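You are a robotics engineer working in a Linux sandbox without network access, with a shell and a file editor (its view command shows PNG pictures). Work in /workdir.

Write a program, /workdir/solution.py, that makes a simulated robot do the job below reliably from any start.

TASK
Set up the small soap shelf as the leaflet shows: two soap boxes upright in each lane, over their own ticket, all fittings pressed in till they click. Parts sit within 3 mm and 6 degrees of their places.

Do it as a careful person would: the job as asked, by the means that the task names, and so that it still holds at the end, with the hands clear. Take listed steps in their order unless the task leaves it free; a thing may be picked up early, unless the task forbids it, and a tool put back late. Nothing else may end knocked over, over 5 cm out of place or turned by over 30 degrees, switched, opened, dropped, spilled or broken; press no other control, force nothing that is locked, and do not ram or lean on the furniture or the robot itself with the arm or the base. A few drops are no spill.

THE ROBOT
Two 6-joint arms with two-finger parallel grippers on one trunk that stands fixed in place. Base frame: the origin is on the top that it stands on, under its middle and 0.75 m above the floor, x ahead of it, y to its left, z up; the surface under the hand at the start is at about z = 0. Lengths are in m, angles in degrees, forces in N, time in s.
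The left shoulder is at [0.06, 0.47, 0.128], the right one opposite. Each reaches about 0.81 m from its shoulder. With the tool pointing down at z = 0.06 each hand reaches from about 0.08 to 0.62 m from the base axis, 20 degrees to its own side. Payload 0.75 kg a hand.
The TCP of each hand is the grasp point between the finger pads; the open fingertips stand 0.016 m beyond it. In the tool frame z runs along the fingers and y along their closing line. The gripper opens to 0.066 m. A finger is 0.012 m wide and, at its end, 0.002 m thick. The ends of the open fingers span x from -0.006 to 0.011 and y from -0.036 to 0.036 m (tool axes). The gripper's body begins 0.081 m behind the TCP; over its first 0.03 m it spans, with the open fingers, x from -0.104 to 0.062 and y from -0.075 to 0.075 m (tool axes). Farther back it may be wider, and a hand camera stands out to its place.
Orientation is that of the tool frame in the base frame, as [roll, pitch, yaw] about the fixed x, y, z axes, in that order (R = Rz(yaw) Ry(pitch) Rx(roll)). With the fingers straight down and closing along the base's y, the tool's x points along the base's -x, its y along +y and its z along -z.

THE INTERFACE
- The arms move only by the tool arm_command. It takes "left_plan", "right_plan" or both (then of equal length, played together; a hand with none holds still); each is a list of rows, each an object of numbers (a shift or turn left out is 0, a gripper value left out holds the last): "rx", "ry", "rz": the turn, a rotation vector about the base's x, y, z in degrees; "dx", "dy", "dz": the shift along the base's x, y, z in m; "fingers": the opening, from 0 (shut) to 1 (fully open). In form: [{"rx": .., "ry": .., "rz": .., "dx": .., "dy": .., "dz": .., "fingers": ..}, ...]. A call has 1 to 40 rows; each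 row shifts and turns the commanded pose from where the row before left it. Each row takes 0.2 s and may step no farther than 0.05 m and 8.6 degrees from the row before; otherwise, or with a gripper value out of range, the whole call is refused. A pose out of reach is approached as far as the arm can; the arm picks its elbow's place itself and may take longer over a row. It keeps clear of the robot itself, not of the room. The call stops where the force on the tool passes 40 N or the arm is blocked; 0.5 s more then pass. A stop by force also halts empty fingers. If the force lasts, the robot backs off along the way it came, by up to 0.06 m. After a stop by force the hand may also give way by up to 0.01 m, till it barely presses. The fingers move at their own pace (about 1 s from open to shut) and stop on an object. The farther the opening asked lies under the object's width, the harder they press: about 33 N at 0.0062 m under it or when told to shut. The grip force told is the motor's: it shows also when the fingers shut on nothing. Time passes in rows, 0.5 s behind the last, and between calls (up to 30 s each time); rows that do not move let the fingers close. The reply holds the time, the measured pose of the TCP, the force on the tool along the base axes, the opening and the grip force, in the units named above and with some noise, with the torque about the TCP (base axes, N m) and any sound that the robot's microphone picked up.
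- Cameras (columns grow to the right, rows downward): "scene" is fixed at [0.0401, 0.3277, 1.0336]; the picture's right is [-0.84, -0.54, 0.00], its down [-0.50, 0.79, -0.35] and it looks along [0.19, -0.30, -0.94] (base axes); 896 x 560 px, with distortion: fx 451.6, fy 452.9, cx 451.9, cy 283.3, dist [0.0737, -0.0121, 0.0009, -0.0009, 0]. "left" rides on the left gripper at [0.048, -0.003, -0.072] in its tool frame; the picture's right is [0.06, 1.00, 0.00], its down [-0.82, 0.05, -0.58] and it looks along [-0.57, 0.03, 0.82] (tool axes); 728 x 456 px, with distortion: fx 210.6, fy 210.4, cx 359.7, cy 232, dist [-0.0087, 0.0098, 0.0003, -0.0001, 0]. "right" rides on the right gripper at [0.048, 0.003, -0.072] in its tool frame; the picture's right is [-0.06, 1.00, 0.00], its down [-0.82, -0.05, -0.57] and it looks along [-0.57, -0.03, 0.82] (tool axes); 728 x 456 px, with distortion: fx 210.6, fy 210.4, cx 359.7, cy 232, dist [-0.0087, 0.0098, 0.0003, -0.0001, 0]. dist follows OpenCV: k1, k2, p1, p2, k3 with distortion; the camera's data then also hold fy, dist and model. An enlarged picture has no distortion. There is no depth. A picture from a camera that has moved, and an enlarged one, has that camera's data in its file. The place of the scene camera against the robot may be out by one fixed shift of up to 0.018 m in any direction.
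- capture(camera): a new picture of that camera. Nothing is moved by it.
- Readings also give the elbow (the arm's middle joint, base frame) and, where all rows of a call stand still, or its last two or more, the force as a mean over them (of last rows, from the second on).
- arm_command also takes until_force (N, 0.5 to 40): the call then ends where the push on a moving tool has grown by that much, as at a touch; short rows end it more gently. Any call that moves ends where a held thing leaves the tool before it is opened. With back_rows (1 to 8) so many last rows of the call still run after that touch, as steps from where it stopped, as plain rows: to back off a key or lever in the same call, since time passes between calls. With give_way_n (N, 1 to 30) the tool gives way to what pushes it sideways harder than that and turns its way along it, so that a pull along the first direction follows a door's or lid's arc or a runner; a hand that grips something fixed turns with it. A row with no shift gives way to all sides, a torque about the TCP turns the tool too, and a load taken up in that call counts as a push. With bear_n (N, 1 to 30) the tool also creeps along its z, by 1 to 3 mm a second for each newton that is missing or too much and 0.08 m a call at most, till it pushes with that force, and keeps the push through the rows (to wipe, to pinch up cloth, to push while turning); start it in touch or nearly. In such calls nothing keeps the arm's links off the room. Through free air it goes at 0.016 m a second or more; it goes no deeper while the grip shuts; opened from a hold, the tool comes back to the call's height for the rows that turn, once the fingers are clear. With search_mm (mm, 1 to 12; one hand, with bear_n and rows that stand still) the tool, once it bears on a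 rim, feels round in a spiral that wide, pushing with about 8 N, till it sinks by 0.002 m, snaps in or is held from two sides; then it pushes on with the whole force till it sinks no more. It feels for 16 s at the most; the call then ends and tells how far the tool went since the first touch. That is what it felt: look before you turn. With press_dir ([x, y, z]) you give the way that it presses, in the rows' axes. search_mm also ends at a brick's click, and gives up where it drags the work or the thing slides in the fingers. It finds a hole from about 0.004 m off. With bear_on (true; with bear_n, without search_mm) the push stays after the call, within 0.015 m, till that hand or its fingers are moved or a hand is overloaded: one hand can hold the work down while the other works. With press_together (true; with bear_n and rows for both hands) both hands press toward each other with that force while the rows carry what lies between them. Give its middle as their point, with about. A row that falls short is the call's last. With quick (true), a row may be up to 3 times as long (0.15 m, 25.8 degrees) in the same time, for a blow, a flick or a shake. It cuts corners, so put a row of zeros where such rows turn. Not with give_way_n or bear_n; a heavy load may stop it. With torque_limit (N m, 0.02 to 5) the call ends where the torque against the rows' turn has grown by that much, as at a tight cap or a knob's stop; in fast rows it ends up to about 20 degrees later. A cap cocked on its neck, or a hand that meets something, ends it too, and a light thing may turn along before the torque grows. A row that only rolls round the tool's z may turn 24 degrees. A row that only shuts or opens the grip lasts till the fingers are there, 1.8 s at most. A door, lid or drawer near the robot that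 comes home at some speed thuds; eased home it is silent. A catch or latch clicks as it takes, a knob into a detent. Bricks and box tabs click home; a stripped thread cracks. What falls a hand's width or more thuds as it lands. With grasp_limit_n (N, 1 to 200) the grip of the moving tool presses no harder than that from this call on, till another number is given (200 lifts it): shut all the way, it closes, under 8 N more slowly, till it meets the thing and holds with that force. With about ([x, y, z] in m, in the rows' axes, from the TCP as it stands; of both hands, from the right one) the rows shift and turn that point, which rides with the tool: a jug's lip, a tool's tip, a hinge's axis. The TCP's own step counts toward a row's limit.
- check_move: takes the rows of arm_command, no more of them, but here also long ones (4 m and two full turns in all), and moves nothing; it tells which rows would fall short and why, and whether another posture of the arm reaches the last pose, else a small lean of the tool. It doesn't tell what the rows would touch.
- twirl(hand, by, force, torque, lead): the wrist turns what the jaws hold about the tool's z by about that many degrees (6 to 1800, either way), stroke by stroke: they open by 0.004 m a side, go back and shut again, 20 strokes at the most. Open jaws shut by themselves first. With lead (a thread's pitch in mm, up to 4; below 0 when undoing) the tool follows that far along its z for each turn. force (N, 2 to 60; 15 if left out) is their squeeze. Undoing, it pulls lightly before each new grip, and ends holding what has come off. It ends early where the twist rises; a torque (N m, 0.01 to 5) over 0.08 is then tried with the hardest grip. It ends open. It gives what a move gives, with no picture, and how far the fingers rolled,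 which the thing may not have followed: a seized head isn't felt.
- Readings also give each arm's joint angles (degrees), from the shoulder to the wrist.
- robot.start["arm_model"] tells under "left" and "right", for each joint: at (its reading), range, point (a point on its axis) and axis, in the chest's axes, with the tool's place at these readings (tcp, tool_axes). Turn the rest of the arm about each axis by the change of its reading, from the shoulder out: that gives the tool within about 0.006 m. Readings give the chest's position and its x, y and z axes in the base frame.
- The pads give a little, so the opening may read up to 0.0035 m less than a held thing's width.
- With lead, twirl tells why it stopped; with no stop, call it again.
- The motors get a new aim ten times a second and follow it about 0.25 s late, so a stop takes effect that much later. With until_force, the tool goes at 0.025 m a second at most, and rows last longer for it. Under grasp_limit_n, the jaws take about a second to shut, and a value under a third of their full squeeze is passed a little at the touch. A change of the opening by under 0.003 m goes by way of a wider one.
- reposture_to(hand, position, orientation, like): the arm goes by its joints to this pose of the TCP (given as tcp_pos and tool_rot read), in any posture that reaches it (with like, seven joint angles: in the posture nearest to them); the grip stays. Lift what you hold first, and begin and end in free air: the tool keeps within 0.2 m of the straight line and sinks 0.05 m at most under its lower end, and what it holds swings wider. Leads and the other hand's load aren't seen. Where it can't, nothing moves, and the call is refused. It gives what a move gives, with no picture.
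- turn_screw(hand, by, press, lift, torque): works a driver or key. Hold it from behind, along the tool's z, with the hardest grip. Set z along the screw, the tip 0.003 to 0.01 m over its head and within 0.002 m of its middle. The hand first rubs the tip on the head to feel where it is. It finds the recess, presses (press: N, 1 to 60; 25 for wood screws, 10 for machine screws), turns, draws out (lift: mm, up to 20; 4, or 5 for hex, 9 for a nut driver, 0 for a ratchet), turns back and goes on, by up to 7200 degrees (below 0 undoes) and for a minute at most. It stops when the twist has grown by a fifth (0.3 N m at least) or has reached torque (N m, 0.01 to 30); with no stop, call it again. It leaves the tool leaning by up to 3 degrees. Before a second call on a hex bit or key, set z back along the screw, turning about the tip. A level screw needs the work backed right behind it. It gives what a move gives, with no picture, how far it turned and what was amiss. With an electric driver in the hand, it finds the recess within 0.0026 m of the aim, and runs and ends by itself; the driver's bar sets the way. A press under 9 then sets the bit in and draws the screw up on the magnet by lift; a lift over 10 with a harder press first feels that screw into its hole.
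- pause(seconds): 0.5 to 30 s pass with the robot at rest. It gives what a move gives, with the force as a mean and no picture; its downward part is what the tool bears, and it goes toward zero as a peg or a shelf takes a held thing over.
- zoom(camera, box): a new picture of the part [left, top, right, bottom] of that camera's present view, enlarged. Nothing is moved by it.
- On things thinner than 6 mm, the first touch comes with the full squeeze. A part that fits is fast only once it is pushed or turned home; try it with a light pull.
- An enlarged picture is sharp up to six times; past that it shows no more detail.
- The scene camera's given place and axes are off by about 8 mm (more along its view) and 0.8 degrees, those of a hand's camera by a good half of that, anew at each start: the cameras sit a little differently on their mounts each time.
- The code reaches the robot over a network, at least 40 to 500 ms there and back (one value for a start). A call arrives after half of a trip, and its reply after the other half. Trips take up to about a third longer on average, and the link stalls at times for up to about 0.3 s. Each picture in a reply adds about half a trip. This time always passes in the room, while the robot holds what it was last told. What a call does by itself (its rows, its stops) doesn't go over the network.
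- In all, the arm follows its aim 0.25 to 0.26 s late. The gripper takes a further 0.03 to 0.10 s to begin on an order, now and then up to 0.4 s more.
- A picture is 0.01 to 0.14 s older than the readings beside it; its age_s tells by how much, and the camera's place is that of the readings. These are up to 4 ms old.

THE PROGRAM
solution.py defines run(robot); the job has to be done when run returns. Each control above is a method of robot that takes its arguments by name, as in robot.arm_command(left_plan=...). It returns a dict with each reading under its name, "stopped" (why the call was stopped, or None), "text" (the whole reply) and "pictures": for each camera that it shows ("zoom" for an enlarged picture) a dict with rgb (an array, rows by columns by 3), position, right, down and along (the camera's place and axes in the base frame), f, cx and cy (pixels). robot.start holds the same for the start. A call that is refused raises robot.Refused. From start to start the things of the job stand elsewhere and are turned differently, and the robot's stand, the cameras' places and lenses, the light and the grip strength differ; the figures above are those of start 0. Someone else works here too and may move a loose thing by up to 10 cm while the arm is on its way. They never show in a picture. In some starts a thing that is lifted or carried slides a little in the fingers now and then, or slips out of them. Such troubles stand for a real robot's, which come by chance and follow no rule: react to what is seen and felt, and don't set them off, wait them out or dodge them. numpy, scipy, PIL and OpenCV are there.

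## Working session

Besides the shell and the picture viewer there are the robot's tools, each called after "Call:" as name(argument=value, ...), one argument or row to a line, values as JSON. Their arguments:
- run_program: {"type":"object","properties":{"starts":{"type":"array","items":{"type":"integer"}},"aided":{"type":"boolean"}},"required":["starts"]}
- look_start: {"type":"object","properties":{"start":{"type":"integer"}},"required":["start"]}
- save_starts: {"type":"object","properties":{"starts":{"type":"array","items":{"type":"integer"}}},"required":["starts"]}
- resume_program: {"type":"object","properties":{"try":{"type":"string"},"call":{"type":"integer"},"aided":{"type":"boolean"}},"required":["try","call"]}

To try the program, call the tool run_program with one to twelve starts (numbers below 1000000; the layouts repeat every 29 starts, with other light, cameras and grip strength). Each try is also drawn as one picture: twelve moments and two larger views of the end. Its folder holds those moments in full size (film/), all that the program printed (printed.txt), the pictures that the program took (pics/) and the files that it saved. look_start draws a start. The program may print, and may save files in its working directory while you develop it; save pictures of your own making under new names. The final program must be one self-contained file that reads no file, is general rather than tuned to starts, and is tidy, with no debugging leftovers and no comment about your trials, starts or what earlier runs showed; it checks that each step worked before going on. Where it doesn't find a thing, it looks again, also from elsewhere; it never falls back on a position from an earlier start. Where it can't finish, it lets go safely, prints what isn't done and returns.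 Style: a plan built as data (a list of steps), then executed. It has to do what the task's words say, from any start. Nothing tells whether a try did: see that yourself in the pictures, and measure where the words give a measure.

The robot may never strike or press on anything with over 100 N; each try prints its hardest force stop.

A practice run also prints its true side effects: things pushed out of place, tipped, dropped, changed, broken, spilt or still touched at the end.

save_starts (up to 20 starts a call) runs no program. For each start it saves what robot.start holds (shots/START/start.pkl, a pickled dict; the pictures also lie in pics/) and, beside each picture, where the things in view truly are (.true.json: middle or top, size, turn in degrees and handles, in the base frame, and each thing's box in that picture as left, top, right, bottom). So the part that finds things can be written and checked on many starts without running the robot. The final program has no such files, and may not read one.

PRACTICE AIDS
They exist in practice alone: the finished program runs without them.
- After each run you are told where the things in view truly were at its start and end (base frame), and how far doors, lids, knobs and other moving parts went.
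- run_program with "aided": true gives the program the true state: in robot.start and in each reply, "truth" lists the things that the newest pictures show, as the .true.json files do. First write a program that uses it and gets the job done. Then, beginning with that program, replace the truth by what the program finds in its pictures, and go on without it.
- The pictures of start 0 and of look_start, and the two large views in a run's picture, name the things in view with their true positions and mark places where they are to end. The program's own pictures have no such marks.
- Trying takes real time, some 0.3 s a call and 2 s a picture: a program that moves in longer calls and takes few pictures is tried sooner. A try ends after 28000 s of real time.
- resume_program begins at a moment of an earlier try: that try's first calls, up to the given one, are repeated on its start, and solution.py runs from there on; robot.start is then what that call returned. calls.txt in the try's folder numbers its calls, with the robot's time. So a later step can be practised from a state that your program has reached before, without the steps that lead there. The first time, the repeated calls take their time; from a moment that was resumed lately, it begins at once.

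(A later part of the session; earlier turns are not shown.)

```bash
cd /workdir; cat src/i_job.py
```

```text
# ---------------------------------------------------------------- the work

# Postures from which each hand looks over its half of the table: waist, radius, tilt and roll.
SWEEP = [(75, 0.38, 5, 0), (42, 0.42, 15, 0), (20, 0.41, 18, 0), (0, 0.40, 20, 0), (14, 0.45, 0, -90),
         (5, 0.38, 5, -90), (8, 0.28, 0, -90), (15, 0.36, 10, 0), (45, 0.31, 0, 0), (88, 0.31, 0, 0),
         (90, 0.32, 0, 165), (55, 0.33, 0, 165), (15, 0.35, 0, 165)]


@dataclass
class Load:
    arm: Arm
    thing: Thing
    grip: Grip
    pose: np.ndarray        # of the part in the tool's frame
    stop_over: list         # the place on the table that it is bound for, if any, with what that is worth
    chances: int = 4        # how often it may still be offered to its place before it is gripped anew


class Job:
    def __init__(self, robot):
        self.arms = [Arm(robot, side) for side in ("left", "right")]
        for arm in self.arms:
            arm.gains = white_balance(robot.start["pictures"][arm.side]["rgb"])
        self.world = World()
        self.busy = self.arms[0]    # the arm that worked last
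        self.focus = None           # where to look after some trouble
        self.attempt = []           # the tool's pose that is being tried, if any
        self.load = None
        self.retreat = None         # in a tight place: the pose to go back to, and how wide to open
        self.done = []

    # getting about

    def travel(self, arm, tool, opening=None):
        """Rise, cross over and come down to a pose; the other arm makes room first."""
        for other in self.arms:
            if other is not arm:
                self.park(other)
        self.cross(arm, tool, opening)

    def cross(self, arm, tool, opening=None):
        load = self.load if self.load and self.load.arm is arm else None
        hand = (round(max(arm.opening, opening or 0)), *((load.thing, load.pose) if load else ()))
        up, down = (climb(self.world, arm, end, *hand) for end in (arm.tool, tool))
        if not (up and down):
            raise NoWay(f"no room for the {arm.side} arm above its work")
        arm.go(up[1:] + route(self.world, arm, up[-1], down[-1], *hand) + down[-2::-1], opening)

    def park(self, arm):
        if np.abs(arm.read - PARKED).max() > 8 * DEG:
            self.cross(arm, arm.forward(PARKED + arm.offsets))

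    # looking

    def sweep(self):
        views = []
        for arm in self.arms:
            self.park(arm)
        for arm in self.arms:
            for waist, radius, tilt, roll in SWEEP:
                facing = rot_z(arm.sign * waist * DEG)
                arm.go([arm.posture(pose(arm.shoulder * (1, 1, 0) + facing @ (radius, 0, 0.23),
                                         facing @ rot_y(-tilt * DEG) @ pointing_down(arm.sign * roll * DEG)))],
                       FULL_OPENING)
                views.append(arm.look())
            arm.go([PARKED])
        return views

    def survey(self):
        """Find the base, calibrate both arms by it, then measure all that stands on the table."""
        world, sightings = self.world, []
        for arm in self.arms:
            arm.go([PARKED])
        views = self.sweep()
        world.base = search_base(views)

        def sight(view):
            view.arm.locate(view)
            if (np.linalg.norm(view.pose[:3, 3] - world.base[:3, 3]) < 0.42
                    and len(outline_in(view, base_traces(SLOTS), world.base, ())[0]) > 300):
                known = sum(seen[0].arm is view.arm for seen in sightings)
                fit = locate_base(view, world.base, (36 if known < 4 else 20) * MM)
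                if fit.support > 0.7:
                    sightings.append(sighting(view, fit))
                    world.base = calibrate(self.arms, world.base, sightings)

        for view in sorted(views, key=lambda view: np.linalg.norm(view.pose[:3, 3] - world.base[:3, 3])):
            sight(view)
        for arm in self.arms:
            arm.looked = [view.read + arm.offsets for view, *_ in sightings if view.arm is arm]
            for view in self.look_at(arm, world.base[:3, 3], 6):
                views.append(view)
                sight(view)
            if sum(view.arm is arm for view, *_ in sightings) < 4:
                raise Trouble(f"the {arm.side} hand does not see the base well enough")
        for view in views:
            view.arm.locate(view)
        world.measure_room(views)
        world.things = list(find_things(views, world.fixed, []))
        world.measure_clutter(views)
        self.focus = world.base[:3, 3]

    def take_in(self, views):
        """Forget the loose things that these pictures show to be gone, and add the new ones."""
        world = self.world

        def borne_out(thing, unseen):
            others = [other for other in world.things if other is not thing]
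            return agreement(nearest_views(views, thing.middle), thing, others, unseen)

        world.things = [thing for thing in world.things if thing.fitted or borne_out(thing, 1.0) > 0.6]
        world.carve(views)
        for new in find_changes(views, world.fixed, world.things):
            alike = [thing for thing in world.things if thing.kind is new.kind]
            world.add(new)
            if len(alike) >= new.kind.count:
                world.things.remove(min((thing for thing in alike + [new] if not thing.fitted),
                                        key=lambda thing: borne_out(thing, 0.7)))
        DEV.world(self, views)

    def look_at(self, arm, point, count):
        """Take pictures of a point from some sides that the hand has not seen it from."""
        for q in vantages(self.world, arm, point * (1, 1, 0), count, arm.looked[-12:]):
            arm.looked.append(q)
            try:
                self.travel(arm, arm.forward(q), FULL_OPENING)
            except NoWay:
                continue
            yield arm.look()

    def look_around(self, point):
        """Take in what stands round a point, and look farther while a part is missing."""
        views = []
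        for arms, count in (([self.busy], 4), (self.arms, 5), ([], 0)):
            for arm in arms:
                views += self.look_at(arm, point, count)
            if not arms:
                views += self.sweep()
            self.take_in(views)
            if not wanting(self.world.things):
                return

    def refit(self, view, thing):
        """Fit a thing that rests on something, near where it is thought to be."""
        traces, hiders = thing.kind.traces, self.world.near(thing.middle, thing)
        rise, tilt = (0.6, 0.7) if thing.upright else (2, 3)
        fits = []
        for turn in (0,) if thing.kind.two_faced or not thing.upright else (0, np.pi):
            guess = thing.pose @ flat(0, 0, turn)
            for reach, swing, step in ((21, 12, 3), (6, 3, 1.5)):
                guess = slide_to_edges([view], traces, guess, hiders, reach * MM, swing * DEG, step * MM)
            prior = spread(np.array((8, 8, rise)) * MM, np.array((tilt, tilt, 8)) * DEG, guess[:3, :3])
            fits.append(fit_edges([view], traces, guess, prior, hiders))
        return max(fits, key=lambda fit: fit.support * (fit.count > 20))

    def measure_load(self, view):
        """See how the part sits between the fingers: as it was gripped, unless it clearly has slid."""
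        load = self.load
        hiders = self.world.near(view.tool[:3, 3], load.thing, 0.3)

        def fit_from(held, slide, turn):
            prior = spread(np.array((slide, 0.7, slide)) * MM, np.array((1.5, turn, 1.5)) * DEG, held[:3, :3],
                           apply(inverse(held), TIPS))
            return fit_edges([view], load.thing.kind.traces, view.tool @ held, prior, hiders)

        def merit(fit):
            return fit.count * (1.7 - 0.7 / max(fit.support, 0.01))

        fit, down = fit_from(load.pose, 0.9, 2), unit(view.tool[2, :3] * (-1, 0, -1)) * MM
        for turns, needed in (((0, -8, 8), min(0.8, fit.support + 0.3)), ((-17, 17, -27, 27, -38, 38), 0.94)):
            if fit.support < 0.7:
                slid = max((fit_from(pose(TIPS + down * far, rot_y(turn * DEG)) @ pose(-TIPS) @ load.pose, 2, 4)
                            for far, turn in itertools.product((0, 4.5, 9, -5), turns)), key=merit)
                if merit(slid) > merit(fit) + 0.25 * slid.count and slid.support > needed:
                    fit = slid
        DEV.held(view, load, fit)
        load.pose = inverse(view.tool) @ fit.pose
        load.thing.pose = fit.pose

    def measure_base(self, view):
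        """The base's pose as this picture has it, by the empty slots and the fittings."""
        base = self.world.base
        empty = [step.place[:2] + step.slot for step in PLAN if step.slot and step not in self.done]
        near = self.world.near(base[:3, 3], reach=0.25)
        traces = [outline_in(view, base_traces(empty), base, near)]
        for thing in near:
            if thing.fitted and thing.kind not in BOXES.values():
                point, out, colours = outline_in(view, thing.kind.traces, thing.pose,
                                                 [other for other in near if other is not thing])
                on_base = inverse(base) @ thing.pose
                traces.append((apply(on_base, point), out @ on_base[:3, :3].T, colours))
        prior = spread(0.8 * MM, 0.3 * DEG, about=apply(inverse(base), view.pose[:3, 3]))
        fit = fit_edges([view], lambda eye: traces, base, prior, reaches=(2, 1.2, 0.8))
        DEV.base(view, self, traces, fit)
        return fit.pose if fit.support > 0.45 and fit.count > 30 else base

    # handling

    def follow(self, arm, tool, within=2.2 * MM):
        """Move carefully to a pose near things, and make sure that nothing was in the way."""
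        for _ in range(4):
            arm.go(arm.line(tool), pace=0.015)
            DEV.moved(arm, tool)
            miss = apply(arm.tool, TIPS) - apply(tool, TIPS)
            if np.linalg.norm(miss[:2]) < within and abs(miss[2]) < within + 0.8 * MM:
                return
            if miss[2] > 3.5 * MM and arm.force[2] > 7:
                raise Trouble("the hand has met something on its way down")
        if np.linalg.norm(miss) > 5 * MM:
            raise Trouble("something is in the way of the hand")

    def pick(self, move):
        arm, thing, grip = move.arm, move.thing, move.hold.grip
        self.busy, self.focus = arm, thing.middle
        self.travel(arm, move.take[0], FULL_OPENING)
        view = arm.look()
        fit = self.refit(view, thing)
        DEV.seen(view, self, thing, fit)
        shift, turn = apart(thing.pose, fit.pose)
        change, thing.pose = fit.pose @ inverse(thing.pose), fit.pose
        if fit.support < 0.55 or shift > 12 * MM or turn > 12 * DEG:
            if fit.support < 0.7:
                self.world.things.remove(thing)
            raise Trouble(f"the {thing.kind.name} is not where it was")
        hover, tool = change @ move.take[0], change @ move.take[-1]
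        self.attempt = [tool]
        arm.go(arm.line(hover), move.opening, pace=0.02)
        self.retreat, up = (hover, move.opening), unit((move.take[1] - move.take[2])[:3, 3])
        for height, within in ((24, 3), (9, 2.5), (0, 1.8)):
            self.follow(arm, shifted(tool, up * height * MM), within * MM)
        arm.set_fingers(0)
        DEV.gripped(arm, grip)
        if not grip.least < arm.opening < grip.width + 1.5 + (move.opening - grip.opening) * 0.6:
            raise Trouble(f"the fingers did not close on the {thing.kind.name}")
        held = inverse(arm.tool) @ tool @ inverse(move.hold.tool)
        held[1, 3] -= apply(held, np.array(grip.tips) * MM)[1]
        self.load = Load(arm, thing, grip, held, [] if move.step else [(move.way[-1], -2)])
        if arm.opening > grip.width + 1:
            self.load.chances = 0
            raise Trouble(f"the {thing.kind.name} sits askew between the fingers")
        self.back_off(arm)
        self.attempt = []

    def back_off(self, arm):
        """Leave a tight place the way that the hand came in."""
        if self.retreat:
            (tool, _), self.retreat = self.retreat, None
            first = shifted(arm.tool, (tool[:3, 3] - arm.tool[:3, 3]) * (0, 0, 0.45))
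            arm.go(arm.line(first, tool), pace=0.012)

    def put(self, way, step):
        """Set the load down along a way: on the shelf, or without a step on the table."""
        load = self.load
        arm, thing = load.arm, load.thing
        load.chances -= 1
        self.travel(arm, way[0] @ inverse(load.pose))
        view, planned = arm.look(), load.pose
        self.measure_load(view)
        shift, turn = apart(planned @ pose(thing.kind.shape.middle), load.pose @ pose(thing.kind.shape.middle))
        if shift > 5 * MM or turn > 5 * DEG:
            load.chances *= turn < 12 * DEG
            raise Trouble(f"the {thing.kind.name} has slid in the fingers")
        change = self.measure_base(view) @ inverse(self.world.base) if step else np.eye(4)
        tools = [change @ stop @ inverse(load.pose) for stop in way]
        opening = step.opening(load.grip) if step else load.grip.opening
        self.retreat, self.attempt = (tools[0], opening), tools[-1:]
        for tool in tools[1:-1]:
            self.follow(arm, tool, (1.3 if step else 3) * MM)
        if step and step.slot:
            self.press(arm, tools[-1])
        else:
            self.lower(arm, tools[-1], (5 if step else 12) * MM)
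        arm.release(opening)
        DEV.moved(arm, tools[-1], 'released')
        self.load, self.retreat, thing.pose, self.focus = None, None, way[-1], way[-1][:3, 3]
        hold = Hold(load.grip, inverse(load.pose))
        up = thing.pose[:3, 2] if step else np.array([0, 0, 1.0])
        entry = within_reach(arm, shifted(thing.pose, up * rise(thing.kind, thing.pose, hold)), hold.tool)
        arm.go(arm.line(shifted(arm.tool, (way[1] - way[-1])[:3, 3]), entry @ hold.tool), pace=0.012)
        if step:
            thing.pose = self.world.base @ step.seat
            if step.pull:
                self.draw_up(arm, tools[-1][:3, :3], [change @ thing.pose @ stop for stop in step.pull])
            self.confirm(arm, thing, step)
        self.attempt = []

    def draw_up(self, arm, axes, stops):
        """Pull a box with the lower finger of the open hand, while the other passes over it."""
        arm.set_fingers(FULL_OPENING)
        self.retreat = (arm.tool, FULL_OPENING)
        tip = TIPS - (0, np.sign(axes[2, 1]) * FULL_OPENING / 2 * MM, 0)
        try:
            for stop in stops:
                self.follow(arm, pose(stop[:3, 3] - axes @ tip, axes), 1.3 * MM)
        except Trouble as trouble:
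            print(f"While drawing a box up: {trouble}.")
            arm.relax()
        self.back_off(arm)

    def lower(self, arm, tool, within):
        """Bring a part down until it stands."""
        arm.go(arm.line(raised(tool, -MM)), pace=0.008, touching=True)
        DEV.moved(arm, tool)
        for _ in range(3):
            height = arm.tool[2, 3]
            arm.push(2.2)
            DEV.moved(arm, tool)
            if height - MM < arm.tool[2, 3] < tool[2, 3] + 2.5 * MM:
                break
        if apart(arm.tool, tool)[0] > within:
            raise Trouble(f"the {self.load.thing.kind.name} does not come down as it should")
        arm.relax(1.0)
        DEV.moved(arm, tool)

    def press(self, arm, tool):
        """Push a fitting home until it clicks."""
        name, arm.clicks = self.load.thing.kind.name, []
        sideways = min(55 / self.load.grip.tips[2], 3)          # more would turn it in the fingers
        wiggles = [0.7 * sideways, sideways]
        arm.go(arm.line(tool), pace=0.008, touching=True)
        DEV.moved(arm, tool)
        for _ in range(9):
            miss = apply(arm.tool, TIPS) - apply(tool, TIPS)
            if arm.clicked or arm.force[2] > 25:
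                break
            if np.linalg.norm(miss[:2]) > 5.5 * MM or miss[2] < -7 * MM:
                raise Trouble(f"the {name} gives way instead of going in")
            stuck = miss[2] > 4.5 * MM and arm.force[2] > 9
            if stuck and wiggles and miss[2] < 8.5 * MM:
                arm.wiggle(wiggles.pop(0))
                DEV.log("    wiggle")
            elif miss[2] > 5 * MM and (arm.force[2] > 14 or np.linalg.norm(miss[:2]) > 3 * MM):
                raise Trouble(f"the {name} has met the rim of its slot")
            else:
                arm.push(4.5)
            DEV.moved(arm, tool)
        if not arm.clicked:
            raise Trouble(f"the {name} does not click")
        arm.relax(2.5)
        DEV.moved(arm, tool)

    def confirm(self, arm, thing, step):
        """A fitting must not have popped out again; a box must be seen to stand in its place."""
        if step.slot and not arm.clicked:
            raise Trouble(f"the {thing.kind.name} has popped out again")
        if not step.slot:
            arm.set_fingers(FULL_OPENING)
            view, others = arm.look(), self.world.near(thing.middle, thing)
            seen = max(agreement([view], Thing(thing.kind, thing.pose @ flat(0, back * MM)), others)
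                       for back in (0, 4, 8))
            DEV.check(view, self, thing, seen)
            if seen < 0.55:
                raise Trouble(f"the {thing.kind.name} does not stand in its place")
        thing.fitted = True
        self.done.append(step)

    def get_clear(self):
        """Stop pushing, notice a lost load, and leave any tight place."""
        arm = self.busy
        arm.relax()
        if self.load and arm.opening < self.load.grip.least:
            self.world.things.remove(self.load.thing)
            self.load, self.focus = None, apply(arm.tool, TIPS)
        if not self.load:
            arm.set_fingers(self.retreat[1] if self.retreat else FULL_OPENING)
        self.back_off(arm)

    def recover(self):
        self.get_clear()
        if not self.load:
            self.look_around(self.focus)

    def advance(self, step):
        """Make one move towards a step."""
        load = self.load
        if load:
            goes_on = load.thing.kind is step.kind and not load.stop_over and load.chances > 0
            self.put(*ways_on(self.world, load, step if goes_on else None))
        else:
            self.focus = min((thing.middle for thing in self.world.loose if thing.kind is step.kind),
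                             key=lambda middle: np.linalg.norm(middle - self.focus), default=self.focus)
            move = step is PLAN[0] and early_move(self.world, self.arms)
            move = move or next_move(self.world, self.arms, step)
            DEV.move(self, step, move)
            self.pick(move)
            self.put(move.way, move.step)

    def carry_out(self, step):
        troubles, shaken = 0, False
        for _ in range(20):
            try:
                if shaken:
                    self.recover()
                shaken = False
                self.advance(step)
            except Trouble as trouble:
                print(f"At {step}: {trouble}.")
                DEV.trouble(self, trouble)
                self.world.mishaps += self.attempt
                self.attempt, troubles, shaken = [], troubles + 1, True
            if step in self.done:
                return
            if troubles > 9:
                break
        raise Trouble(f"{step} could not be placed")

    def inspect(self):
        """Look the shelf over; a step whose part is not seen in its place is not done."""
        views = list(self.look_at(self.busy, self.world.base[:3, 3], 3))
        for step in PLAN:
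            *others, part = sorted(self.world.things, key=lambda thing: -np.linalg.norm(
                (self.world.base @ step.seat - thing.pose)[:3, 3]))
            DEV.log('  inspect', step, round(agreement(views, part, others, 1.0), 2))
            if agreement(views, part, others, 1.0) < (0.2 if step.slot else 0.35):
                self.done.remove(step)

    def let_go(self):
        """Set down what is still held, and bring both hands clear."""
        for _ in range(3):
            try:
                self.get_clear()
                if self.load:
                    self.put(*ways_on(self.world, self.load, None))
                for arm in self.arms:
                    self.park(arm)
                return
            except Trouble as trouble:
                print(f"While letting go: {trouble}.")


def run(robot):
    job = Job(robot)
    try:
        job.survey()
        for step in PLAN:
            job.carry_out(step)
        job.inspect()
    except (Trouble, robot.Refused) as trouble:
        print(f"Giving up: {trouble}.")
    job.let_go()
    for step in PLAN:
        if step not in job.done:
            print(f"Not done: {step}.")
    print(f"{len(job.done)} of {len(PLAN)} parts are in place.")
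```

```bash
cd /workdir; cat src/0_head.txt src/b_parts.py src/d_arm.py
```

```text
"""Sets up the small soap shelf as the leaflet shows.

PLAN lists the steps. The hand cameras find the base, which also calibrates the arms, and then the
parts. Each part is taken by whichever hand suits it, by way of a stop on the table where need be,
and is measured again in the fingers above its place. A fitting counts once it has clicked, a box
once it is seen to stand in its lane. After any trouble the hand gets clear, looks and tries again.
"""
# ---------------------------------------------------------------- the kit (mm)
# Each part has its origin under its middle and its front toward -y; so has the base.

@dataclass(frozen=True)
class Grip:
    axis: int               # of the part, along which the fingers close
    tips: tuple             # where the middle between the fingertips goes
    width: float            # of the part there
    opening: float          # of the fingers on the way in
    cost: float = 0.0
    along: tuple = (0, 0, -1)       # how the fingers point, give or take a tilt

    @property
    def least(self):
        """The opening under which shut fingers are empty."""
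        return self.width - min(4, 0.8 * self.width)


@dataclass(frozen=True, eq=False)
class Kind:
    name: str
    colour: str
    count: int
    shape: Shape
    grips: list
    two_faced: bool         # whether it is the same after half a turn

    def traces(self, eye):
        return [(*self.shape.outline(eye), self.colour)]

    @property
    def height(self):
        return self.shape.corners[:, 2].max() / MM

    def rests(self):
        """The ways in which it can lie that look different."""
        found = []
        for rest in self.shape.rests:
            up = rest[2, :3]
            twins = [up * (-1, -1, 1)] * self.two_faced + [-up] * (len(self.shape.corners) == 8)
            if not any(np.allclose(twin, other[2, :3], atol=0.01) for twin in twins for other in found):
                found.append(rest)
        return found


@dataclass(eq=False)
class Thing:
    kind: Kind
    pose: np.ndarray
    fitted: bool = False    # whether it is in its place on the shelf

    @property
    def body(self):
        return self.kind.shape, self.pose

    @property
    def middle(self):
        return apply(self.pose, self.kind.shape.middle)

    @property
    def upright(self):
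        return self.pose[2, 2] > 0.99


ROUND = 0.6
LANES = {"lavender": -84, "olive": 0, "orange": 84}
DIVIDER = Kind(
    "divider", "white", 4,
    Shape([block(both(7), both(58), (0, 7), ROUND),
           prism([(-58, 6), (58, 6)] + arc((48, 36), 10, 0, 90, 4) + arc((-48, 36), 10, 90, 180, 4),
                 both(1.5), 0, ROUND)]),
    [Grip(0, (0, y, 18), 3, 22, abs(y) / 30) for y in (0, -15, 15, -30, 30)], True)
FENCE = Kind(
    "front fence", "blue", 3,
    Shape([block(both(26), both(7), (0, 7), ROUND), block(both(34), both(1.5), (7, 27), ROUND)]),
    [Grip(1, (x, 0, 11), 3, 22, abs(x) / 15) for x in (0, -12, 12)], True)
STOP = Kind(
    "back stop", "red", 3,
    Shape([block(both(22), both(14), (0, 7), ROUND), block(both(22), (-14, -11), (6, 56), ROUND),
           prism([(-12, 6), (14, 6), (14, 40), (-12, 53)], both(2), 0, ROUND)]),
    [Grip(0, (0, 7.5, 29), 4, 20), Grip(0, (0, 9, 37), 4, 20, 0.5), Grip(1, (0, 0, 26), 28, 46, 1.5),
     Grip(1, (-14, -12.5, 40), 3, 22, 1.5), Grip(1, (14, -12.5, 40), 3, 22, 1.5)], False)
FLAG = Kind(
    "flag", "yellow", 1,
    Shape([block(both(10), both(10), (0, 18), ROUND), block(both(3.9), both(3), (17, 64), ROUND),
           prism(arc((0, 82.5), 21.6, 0, 340, 18), both(1.5), 1)]),
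    [Grip(1, (0, 0, 24), 6, 22), Grip(1, (0, 0, 36), 6, 24, 2.5), Grip(1, (0, 0, 50), 6, 24, 4),
     Grip(0, (0, 0, 10), 20, 38, 3)], True)
BOXES = {colour: Kind(
    colour + " box", colour, 2, Shape([block(both(37.8), both(14.8), (0, 51.9), ROUND)]),
    [*(Grip(1, (x, 0, z), 30, 46, abs(x) / 12 + (z - 30) / 20) for x in (0, -12, 12) for z in (30, 38)),
     *(Grip(1, (x, 0, 40), 30, 38, 4 + abs(x) / 14) for x in (0, -28, 28)),
     Grip(1, (0, 0, 22), 30, 46, 0, (0, 0, 1)),
     *(Grip(2, (0, 0, 26), 52, 66, 0, (0, y, 0)) for y in (-1, 1))], True) for colour in LANES}
TICKETS = {colour: Kind(
    colour + " ticket", colour, 1,
    Shape([prism([(-8, 0), (8, 0), (8, 31), (3, 31), (-8, 9)], both(27), 0, ROUND)]),
    [Grip(0, (0, 1, 12), 54, 66), *(Grip(1, (x, 0, 5), 16, 32, 2) for x in (0, -15, 15))], False) for colour in LANES}
KINDS = [*BOXES.values(), DIVIDER, FLAG, STOP, FENCE, *TICKETS.values()]

FLOOR, SEAT, DECK, CHAMFER = 13, 14, 21, 2.5
PLATE = Shape([block(both(152), both(82), (FLOOR, DECK))], spacing=4 * MM)
BASE = Shape([block(both(156), both(86), (0, FLOOR)), *PLATE.solids], spacing=4 * MM)


# ---------------------------------------------------------------- the plan, as the leaflet shows it

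@dataclass(frozen=True, eq=False)
class Step:
    kind: Kind
    place: tuple            # of the part in the base's frame
    slot: tuple             # width and length of the slot that it clicks into, if any
    way: list               # poses that lead it there, in the frame of that place
    release: float = None   # by how much the fingers open, if not as wide as they came
    pull: list = ()         # where a fingertip goes after that, to draw the part up from behind

    @property
    def seat(self):
        return pose(np.array(self.place) * MM)

    def opening(self, grip):
        return grip.width + self.release if self.release else grip.opening

    def __str__(self):
        return f"the {self.kind.name} at {self.place[0]}, {self.place[1]} mm on the base"


def way(*stops):
    return [pose(np.array((0, back, up)) * MM) for back, up in stops]


# There is no room for a finger between two boxes: the rear one goes in leaning back on its heel,
# a little behind its place, and is then drawn forward.
ON_HEEL = pose((0, 17.5 * MM, 0), rot_x(-12 * DEG)) @ pose((0, -15 * MM, 0))
FROM_ABOVE = way((0, 52), (-0.4, 20), (-0.4, 11), (-0.4, 0))
FROM_BEHIND = way((10, 66), (9, 22), (-0.3, 11), (0, 0))
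INTO_LANE = way((4.5, 60), (4.5, 44), (4.5, 30), (4, 15), (-0.2, 8), (-0.5, 0))
LEANING = [ON_HEEL @ stop for stop in way((0, 62), (0, 46), (0, 28), (0, 10), (0, 0))]
FORWARD = way((32, 58), (30, 43), (20, 42.5), (15.3, 42.5), (21, 45))

PLAN = [
    *(Step(DIVIDER, (u, 14, SEAT), (15, 117), FROM_ABOVE) for u in (-126, -42, 42, 126)),
    *(Step(FENCE, (u, -36, SEAT), (53, 15), FROM_ABOVE) for u in LANES.values()),
    *(Step(BOXES[colour], (u, -18, DECK), None, INTO_LANE, 8) for colour, u in LANES.items()),
    *(Step(BOXES[colour], (u, 13.5, DECK), None, LEANING, 4, FORWARD) for colour, u in LANES.items()),
    *(Step(STOP, (u, 44.4, SEAT), (45, 29), FROM_BEHIND, 10) for u in LANES.values()),
    *(Step(TICKETS[colour], (u, -64.7, SEAT), (55, 16.2), FROM_ABOVE) for colour, u in LANES.items()),
    Step(FLAG, (134, -65, SEAT), (21, 21), FROM_ABOVE, 10),
]
SLOTS = [step.place[:2] + step.slot for step in PLAN if step.slot]


# ---------------------------------------------------------------- how the base looks

def slot_outline(slot, eye):
    """The border of what an eye sees of a slot's light floor."""
    middle, half, eye = np.array(slot[:2]), np.array(slot[2:]) / 2, eye / MM
    sides = {}
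    for axis, sign in itertools.product((0, 1), (-1, 1)):
        edges = [(middle[axis] + sign * (half[axis] + more), z)
                 for more, z in ((0, FLOOR), (0, DECK - CHAMFER), (CHAMFER, DECK))]
        shade = [eye[axis] + (at - eye[axis]) * (eye[2] - FLOOR) / (eye[2] - z) for at, z in edges]
        inner = int(np.argmin(np.array(shade) * sign))
        sides[axis, sign] = (*edges[inner], shade[inner])
    spans = [(sides[axis, -1][2], sides[axis, 1][2]) for axis in (0, 1)]
    if min(high - low for low, high in spans) < 4:
        return np.zeros((0, 3)), np.zeros((0, 3))
    points, outs = [], []
    for (axis, sign), (at, z, _) in sides.items():
        low, high = spans[1 - axis]
        run = np.linspace(low + 2, high - 2, int((high - low) / 3.5) + 1)
        point = np.full((len(run), 3), float(z))
        point[:, axis] = at
        point[:, 1 - axis] = eye[1 - axis] + (run - eye[1 - axis]) * (eye[2] - z) / (eye[2] - FLOOR)
        out = unit(np.cross(np.eye(3)[1 - axis], eye - point))
        points.append(point * MM)
        outs.append(out * np.sign(out[:, axis:axis + 1] * sign))
    return np.vstack(points), np.vstack(outs)


def base_traces(slots):
    """The outlines of the base's dark plate and of these empty slots."""
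    def traces(eye):
        point, out = PLATE.outline(eye)
        return [(point, -out, "bright")] + [(*slot_outline(slot, eye), "bright") for slot in slots]
    return traces
# ---------------------------------------------------------------- an arm

class Trouble(Exception):
    """Something did not go as it should; the step is tried again."""


class NoWay(Trouble):
    """A move cannot be made, and was not begun."""


SHOULDER = np.array([0.06, 0.47, 0.128])
UPPER_ARM, FOREARM, HAND = np.array([0.05955, 0, 0.3]), 0.3, 0.1997
TOOL_AXES = rot_y(np.pi / 2)
LOWEST = np.array([-25, -45, 26, -100, 15, -168]) * DEG
HIGHEST = np.array([140, 66, 165, 100, 120, 168]) * DEG
STIFFNESS = np.array([43, 265, 227, 10, 37, 10])                  # N m per radian
FULL_OPENING, FINGERTIP = 66, 16                                  # mm
TIPS = np.array([3.75, 0, FINGERTIP]) * MM                        # their middle, in the tool's frame
CAMERA = np.array([47.6, 0, -72.3]) * MM
PARKED = np.array([12, -8, 84, 0, 104, 0]) * DEG
BODY = [block(both(26), both(76), (-116, -81)), block((26, 64), both(12), (-98, -70)),
        block((-104, -26), both(32), (-150, -81)), block(both(38), both(38), (-235, -116))]


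def finger(opening, side, grow=0.0):
    sections = ((FINGERTIP + grow, -1.5, 9, 0, 2), (-34, -18.5, 20, 4, 23), (-56, -27, 24, 6, 29),
                (-81, -22, 18, 8, 29))
    return Solid([(x, side * (opening / 2 + y), z) for z, back, front, inner, outer in sections
                  for x in (back - grow, front + grow) for y in (inner - grow, outer + grow)])


@functools.lru_cache(None)
def fingers(opening, grow=0.0):
    return Shape([finger(opening, side, grow) for side in (-1, 1)], spacing=4 * MM)


@functools.lru_cache(None)
def gripper(opening):
    return Shape(fingers(opening).solids + BODY, spacing=5 * MM)


def pointing_down(yaw, tilt=0.0, lean=0.0):
    """Tool axes with the camera facing yaw, and the fingers tilted that way and leant aside."""
    return rot_z(yaw) @ rot_y(-tilt) @ rot_x(lean) @ np.diag([-1.0, 1, -1])


def dead_band(q):
    """The motor aims at which weight and friction leave an arm at rest: their middle and half range."""
    lever = UPPER_ARM[2] * math.sin(q[1] + 0.2) + FOREARM * math.sin(q[1] + q[2])
    return (q - np.array([0, 3.8 * lever, 0, 0, 0, 0]) * DEG,
            np.array([0.15, 0.23 + 1.8 * lever, 0.42, 0.1, 0.18, 0.13]) * DEG)


class Arm:
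    """Joint angles here are true ones: the readings plus the offsets that calibration finds."""

    def __init__(self, robot, side):
        self.robot, self.side = robot, side
        self.sign = 1 if side == "right" else -1
        self.shoulder = SHOULDER * [1, -self.sign, 1]
        self.given_mount = flat(0, 0, 0.06 * self.sign) @ pose(CAMERA, rot_z(np.pi / 2) @ rot_x(-35.1 * DEG))
        self.mount, self.offsets = self.given_mount, np.zeros(6)
        self.gains = np.ones(3)
        self.clicks = []            # what it has heard: "snap" as a fitting takes, "pop" as one lets go
        self.looked = []            # the postures in which it has taken a look round
        self.note(robot.start)
        self.aim = dead_band(self.read)[0]

    # kinematics

    def elbow(self, q):
        """The elbow's axis, and the corner where the upper arm bends towards it."""
        turn = rot_z(self.sign * q[0]) @ rot_y(q[1])
        return self.shoulder + turn @ UPPER_ARM, self.shoulder + turn[:, 2] * UPPER_ARM[2]

    def forward(self, q):
        turn = rot_z(self.sign * q[0]) @ rot_y(q[1])
        elbow = self.shoulder + turn @ UPPER_ARM
        turn = turn @ rot_y(q[2] - np.pi / 2)
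        wrist = elbow + turn[:, 0] * FOREARM
        turn = turn @ rot_x(self.sign * q[3]) @ rot_y(q[4]) @ rot_x(self.sign * q[5])
        return pose(wrist + turn[:, 0] * HAND, turn @ TOOL_AXES)

    def backward(self, tool):
        axes = tool[:3, :3] @ TOOL_AXES.T
        x, y, z = tool[:3, 3] - axes[:, 0] * HAND - self.shoulder
        upper, bend = math.hypot(*UPPER_ARM[::2]), math.atan2(*UPPER_ARM[::2])
        far = min(max(math.sqrt(x * x + y * y + z * z), 0.02), upper + FOREARM - 1e-9)
        shoulder = (math.atan2(math.hypot(x, y), z) - bend
                    - math.acos((upper ** 2 + far ** 2 - FOREARM ** 2) / (2 * upper * far)))
        elbow = bend + math.acos((far ** 2 - upper ** 2 - FOREARM ** 2) / (2 * upper * FOREARM))
        waist = math.atan2(y, x)
        m = (rot_z(waist) @ rot_y(shoulder + elbow - np.pi / 2)).T @ axes
        return np.array([self.sign * waist, shoulder, elbow, self.sign * math.atan2(m[1, 0], -m[2, 0]),
                         math.acos(min(m[0, 0], 1)), self.sign * math.atan2(m[0, 1], m[0, 2])])

    def spare(self, q):
        """How far a posture is from the nearest joint limit; below zero beyond it."""
        read = q - self.offsets
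        return min((read - LOWEST).min(), (HIGHEST - read).min())

    def posture(self, tool):
        q = self.backward(tool)
        if self.spare(q) < -5 * DEG:
            raise Trouble(f"out of the {self.side} arm's reach")
        return q

    def jacobian(self, q):
        here = self.forward(q)
        moved = [self.forward(q + step) for step in np.eye(6) * 1e-5]
        return np.array([np.r_[m[:3, 3] - here[:3, 3], turn_between(here, m)] for m in moved]).T / 1e-5

    def sparing(self, q, shoulder):
        """A posture with the shoulder left at an angle, if a slight tilt of the fingers makes up for it."""
        axis = rot_z(self.sign * q[0])[:, 1]
        rates = np.linalg.solve(self.jacobian(q), np.r_[np.cross(self.forward(q)[:3, 2] * 0.02, axis), axis])
        return q + rates * (shoulder - q[1]) / rates[1] if abs(shoulder - q[1]) < abs(rates[1]) * DEG else q

    # readings

    def note(self, reply):
        self.reply = reply
        turn = Rotation.from_euler("xyz", reply[self.side + "_tool_rot"], degrees=True)
        self.read = self.backward(pose(reply[self.side + "_tcp_pos"], turn.as_matrix()))
        self.force = np.array(reply[self.side + "_force"])
        self.opening = reply[self.side + "_gripper_width"] / MM
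        self.clicks += re.findall("snap|pop", reply.get("text", "").partition("heard:")[2])

    @property
    def clicked(self):
        return self.clicks[-1:] == ["snap"]

    @property
    def joints(self):
        return self.read + self.offsets

    @property
    def tool(self):
        return self.forward(self.joints)

    def look(self):
        view = View(self.robot.capture(camera=self.side)["pictures"][self.side], self.gains)
        view.read = self.read = self.backward(view.pose @ inverse(self.given_mount))
        view.arm, view.opening = self, self.opening
        self.locate(view)
        return view

    def locate(self, view):
        """Give a picture its true pose, and blind it where the fingers are."""
        view.tool = self.forward(view.read + self.offsets)
        view.pose = view.tool @ self.mount
        grow = 5.0 if self.mount is self.given_mount else 1.5
        view.blind = view.empty | (view.paint([(fingers(round(view.opening), grow), view.tool)]) > 0)

    # moves

    def rows(self, aims, pace):
        rows, last = [], self.forward(self.aim)
        for begin, end in zip([self.aim] + aims, aims):
            for count in itertools.count(max(1, int(np.abs(end - begin).max() / (12 * DEG)))):
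                poses = [last] + [self.forward(begin + (end - begin) * (k + 1) / count)
                                  for k in range(count)]
                steps = np.array([np.r_[b[:3, 3] - a[:3, 3], turn_between(a, b) / DEG]
                                  for a, b in zip(poses, poses[1:])])
                if (np.linalg.norm(steps[:, :3], axis=1).max() <= pace
                        and np.linalg.norm(steps[:, 3:], axis=1).max() <= 8.4):
                    break
            rows += [dict(zip(("dx", "dy", "dz", "rx", "ry", "rz"), map(float, s))) for s in steps]
            last = poses[-1]
        return rows

    def command(self, rows):
        for first in range(0, len(rows), 40):
            self.note(self.robot.arm_command(**{self.side + "_plan": rows[first:first + 40]}))
            if self.reply["stopped"]:
                self.aim = self.read
                raise Trouble(self.reply["stopped"].partition(";")[0])

    def go(self, path, opening=None, pace=0.04, touching=False):
        """Move through some postures, aiming each joint as far beyond them as its friction needs."""
        at, aims = self.read, []
        middle, half = dead_band(at)
        slack = np.clip((self.aim - middle) / half, -1, 1)
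        for q in path:
            shoulder = at[1] + self.offsets[1]
            if (q[1] - shoulder) * slack[1] < 0:
                q = self.sparing(q, shoulder)
            step = q - self.offsets - at
            moves = np.abs(step) > 0.08 * DEG
            at, slack = at + step * moves, np.where(moves, np.sign(step), slack)
            middle, half = dead_band(at)
            aims.append(middle + half * slack)
        rows = self.rows(aims, pace) + [{"dz": 0.0}] * (3 if pace > 0.03 else 1)
        if opening is not None:
            rows[0]["fingers"] = opening / FULL_OPENING
        self.command(rows)
        self.aim = aims[-1] if touching else aims[-1] + 0.6 * (self.read - at)

    def leaning(self, force):
        """The change of aim that adds a force on what the hand touches."""
        return np.dot(force, self.jacobian(self.joints)[:3]) / STIFFNESS

    def push(self, force):
        """Aim deeper against something, so that the force on it grows straight down."""
        aim = self.aim + self.leaning((0, 0, -force))
        self.command(self.rows([aim], 0.004))
        self.aim = aim

    def wiggle(self, force):
        """Lean to all sides in turn, which works a part down a chamfer that it is stuck on."""
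        aims = [self.aim + self.leaning((x, y, 0)) for x, y in arc((0, 0), force, 0, 315, 8)]
        self.command(self.rows(aims + [self.aim], 0.015))

    def relax(self, force=0.0):
        """Stop pushing, but for a little force straight down, without moving."""
        middle, half = dead_band(self.read)
        aim = np.clip(self.aim, middle - half, middle + half) + self.leaning((0, 0, -force))
        self.command(self.rows([aim], 0.01))
        self.aim = aim

    def release(self, opening):
        """Open the fingers just as the last of the push fades."""
        aim = dead_band(self.read)[0]
        self.command(self.rows([aim], 0.04) + [{"fingers": opening / FULL_OPENING}])
        self.aim = aim

    def line(self, *goals, start=None):
        """The postures along straight lines through some tool poses."""
        path, last = [], self.tool if start is None else start
        for goal in goals:
            count = int(apart(last, goal)[0] / 0.02) + 1
            path += [self.posture(between(last, goal, (k + 1) / count)) for k in range(count)]
            last = goal
        return path

    def set_fingers(self, opening):
        self.command([{"fingers": opening / FULL_OPENING}])
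```

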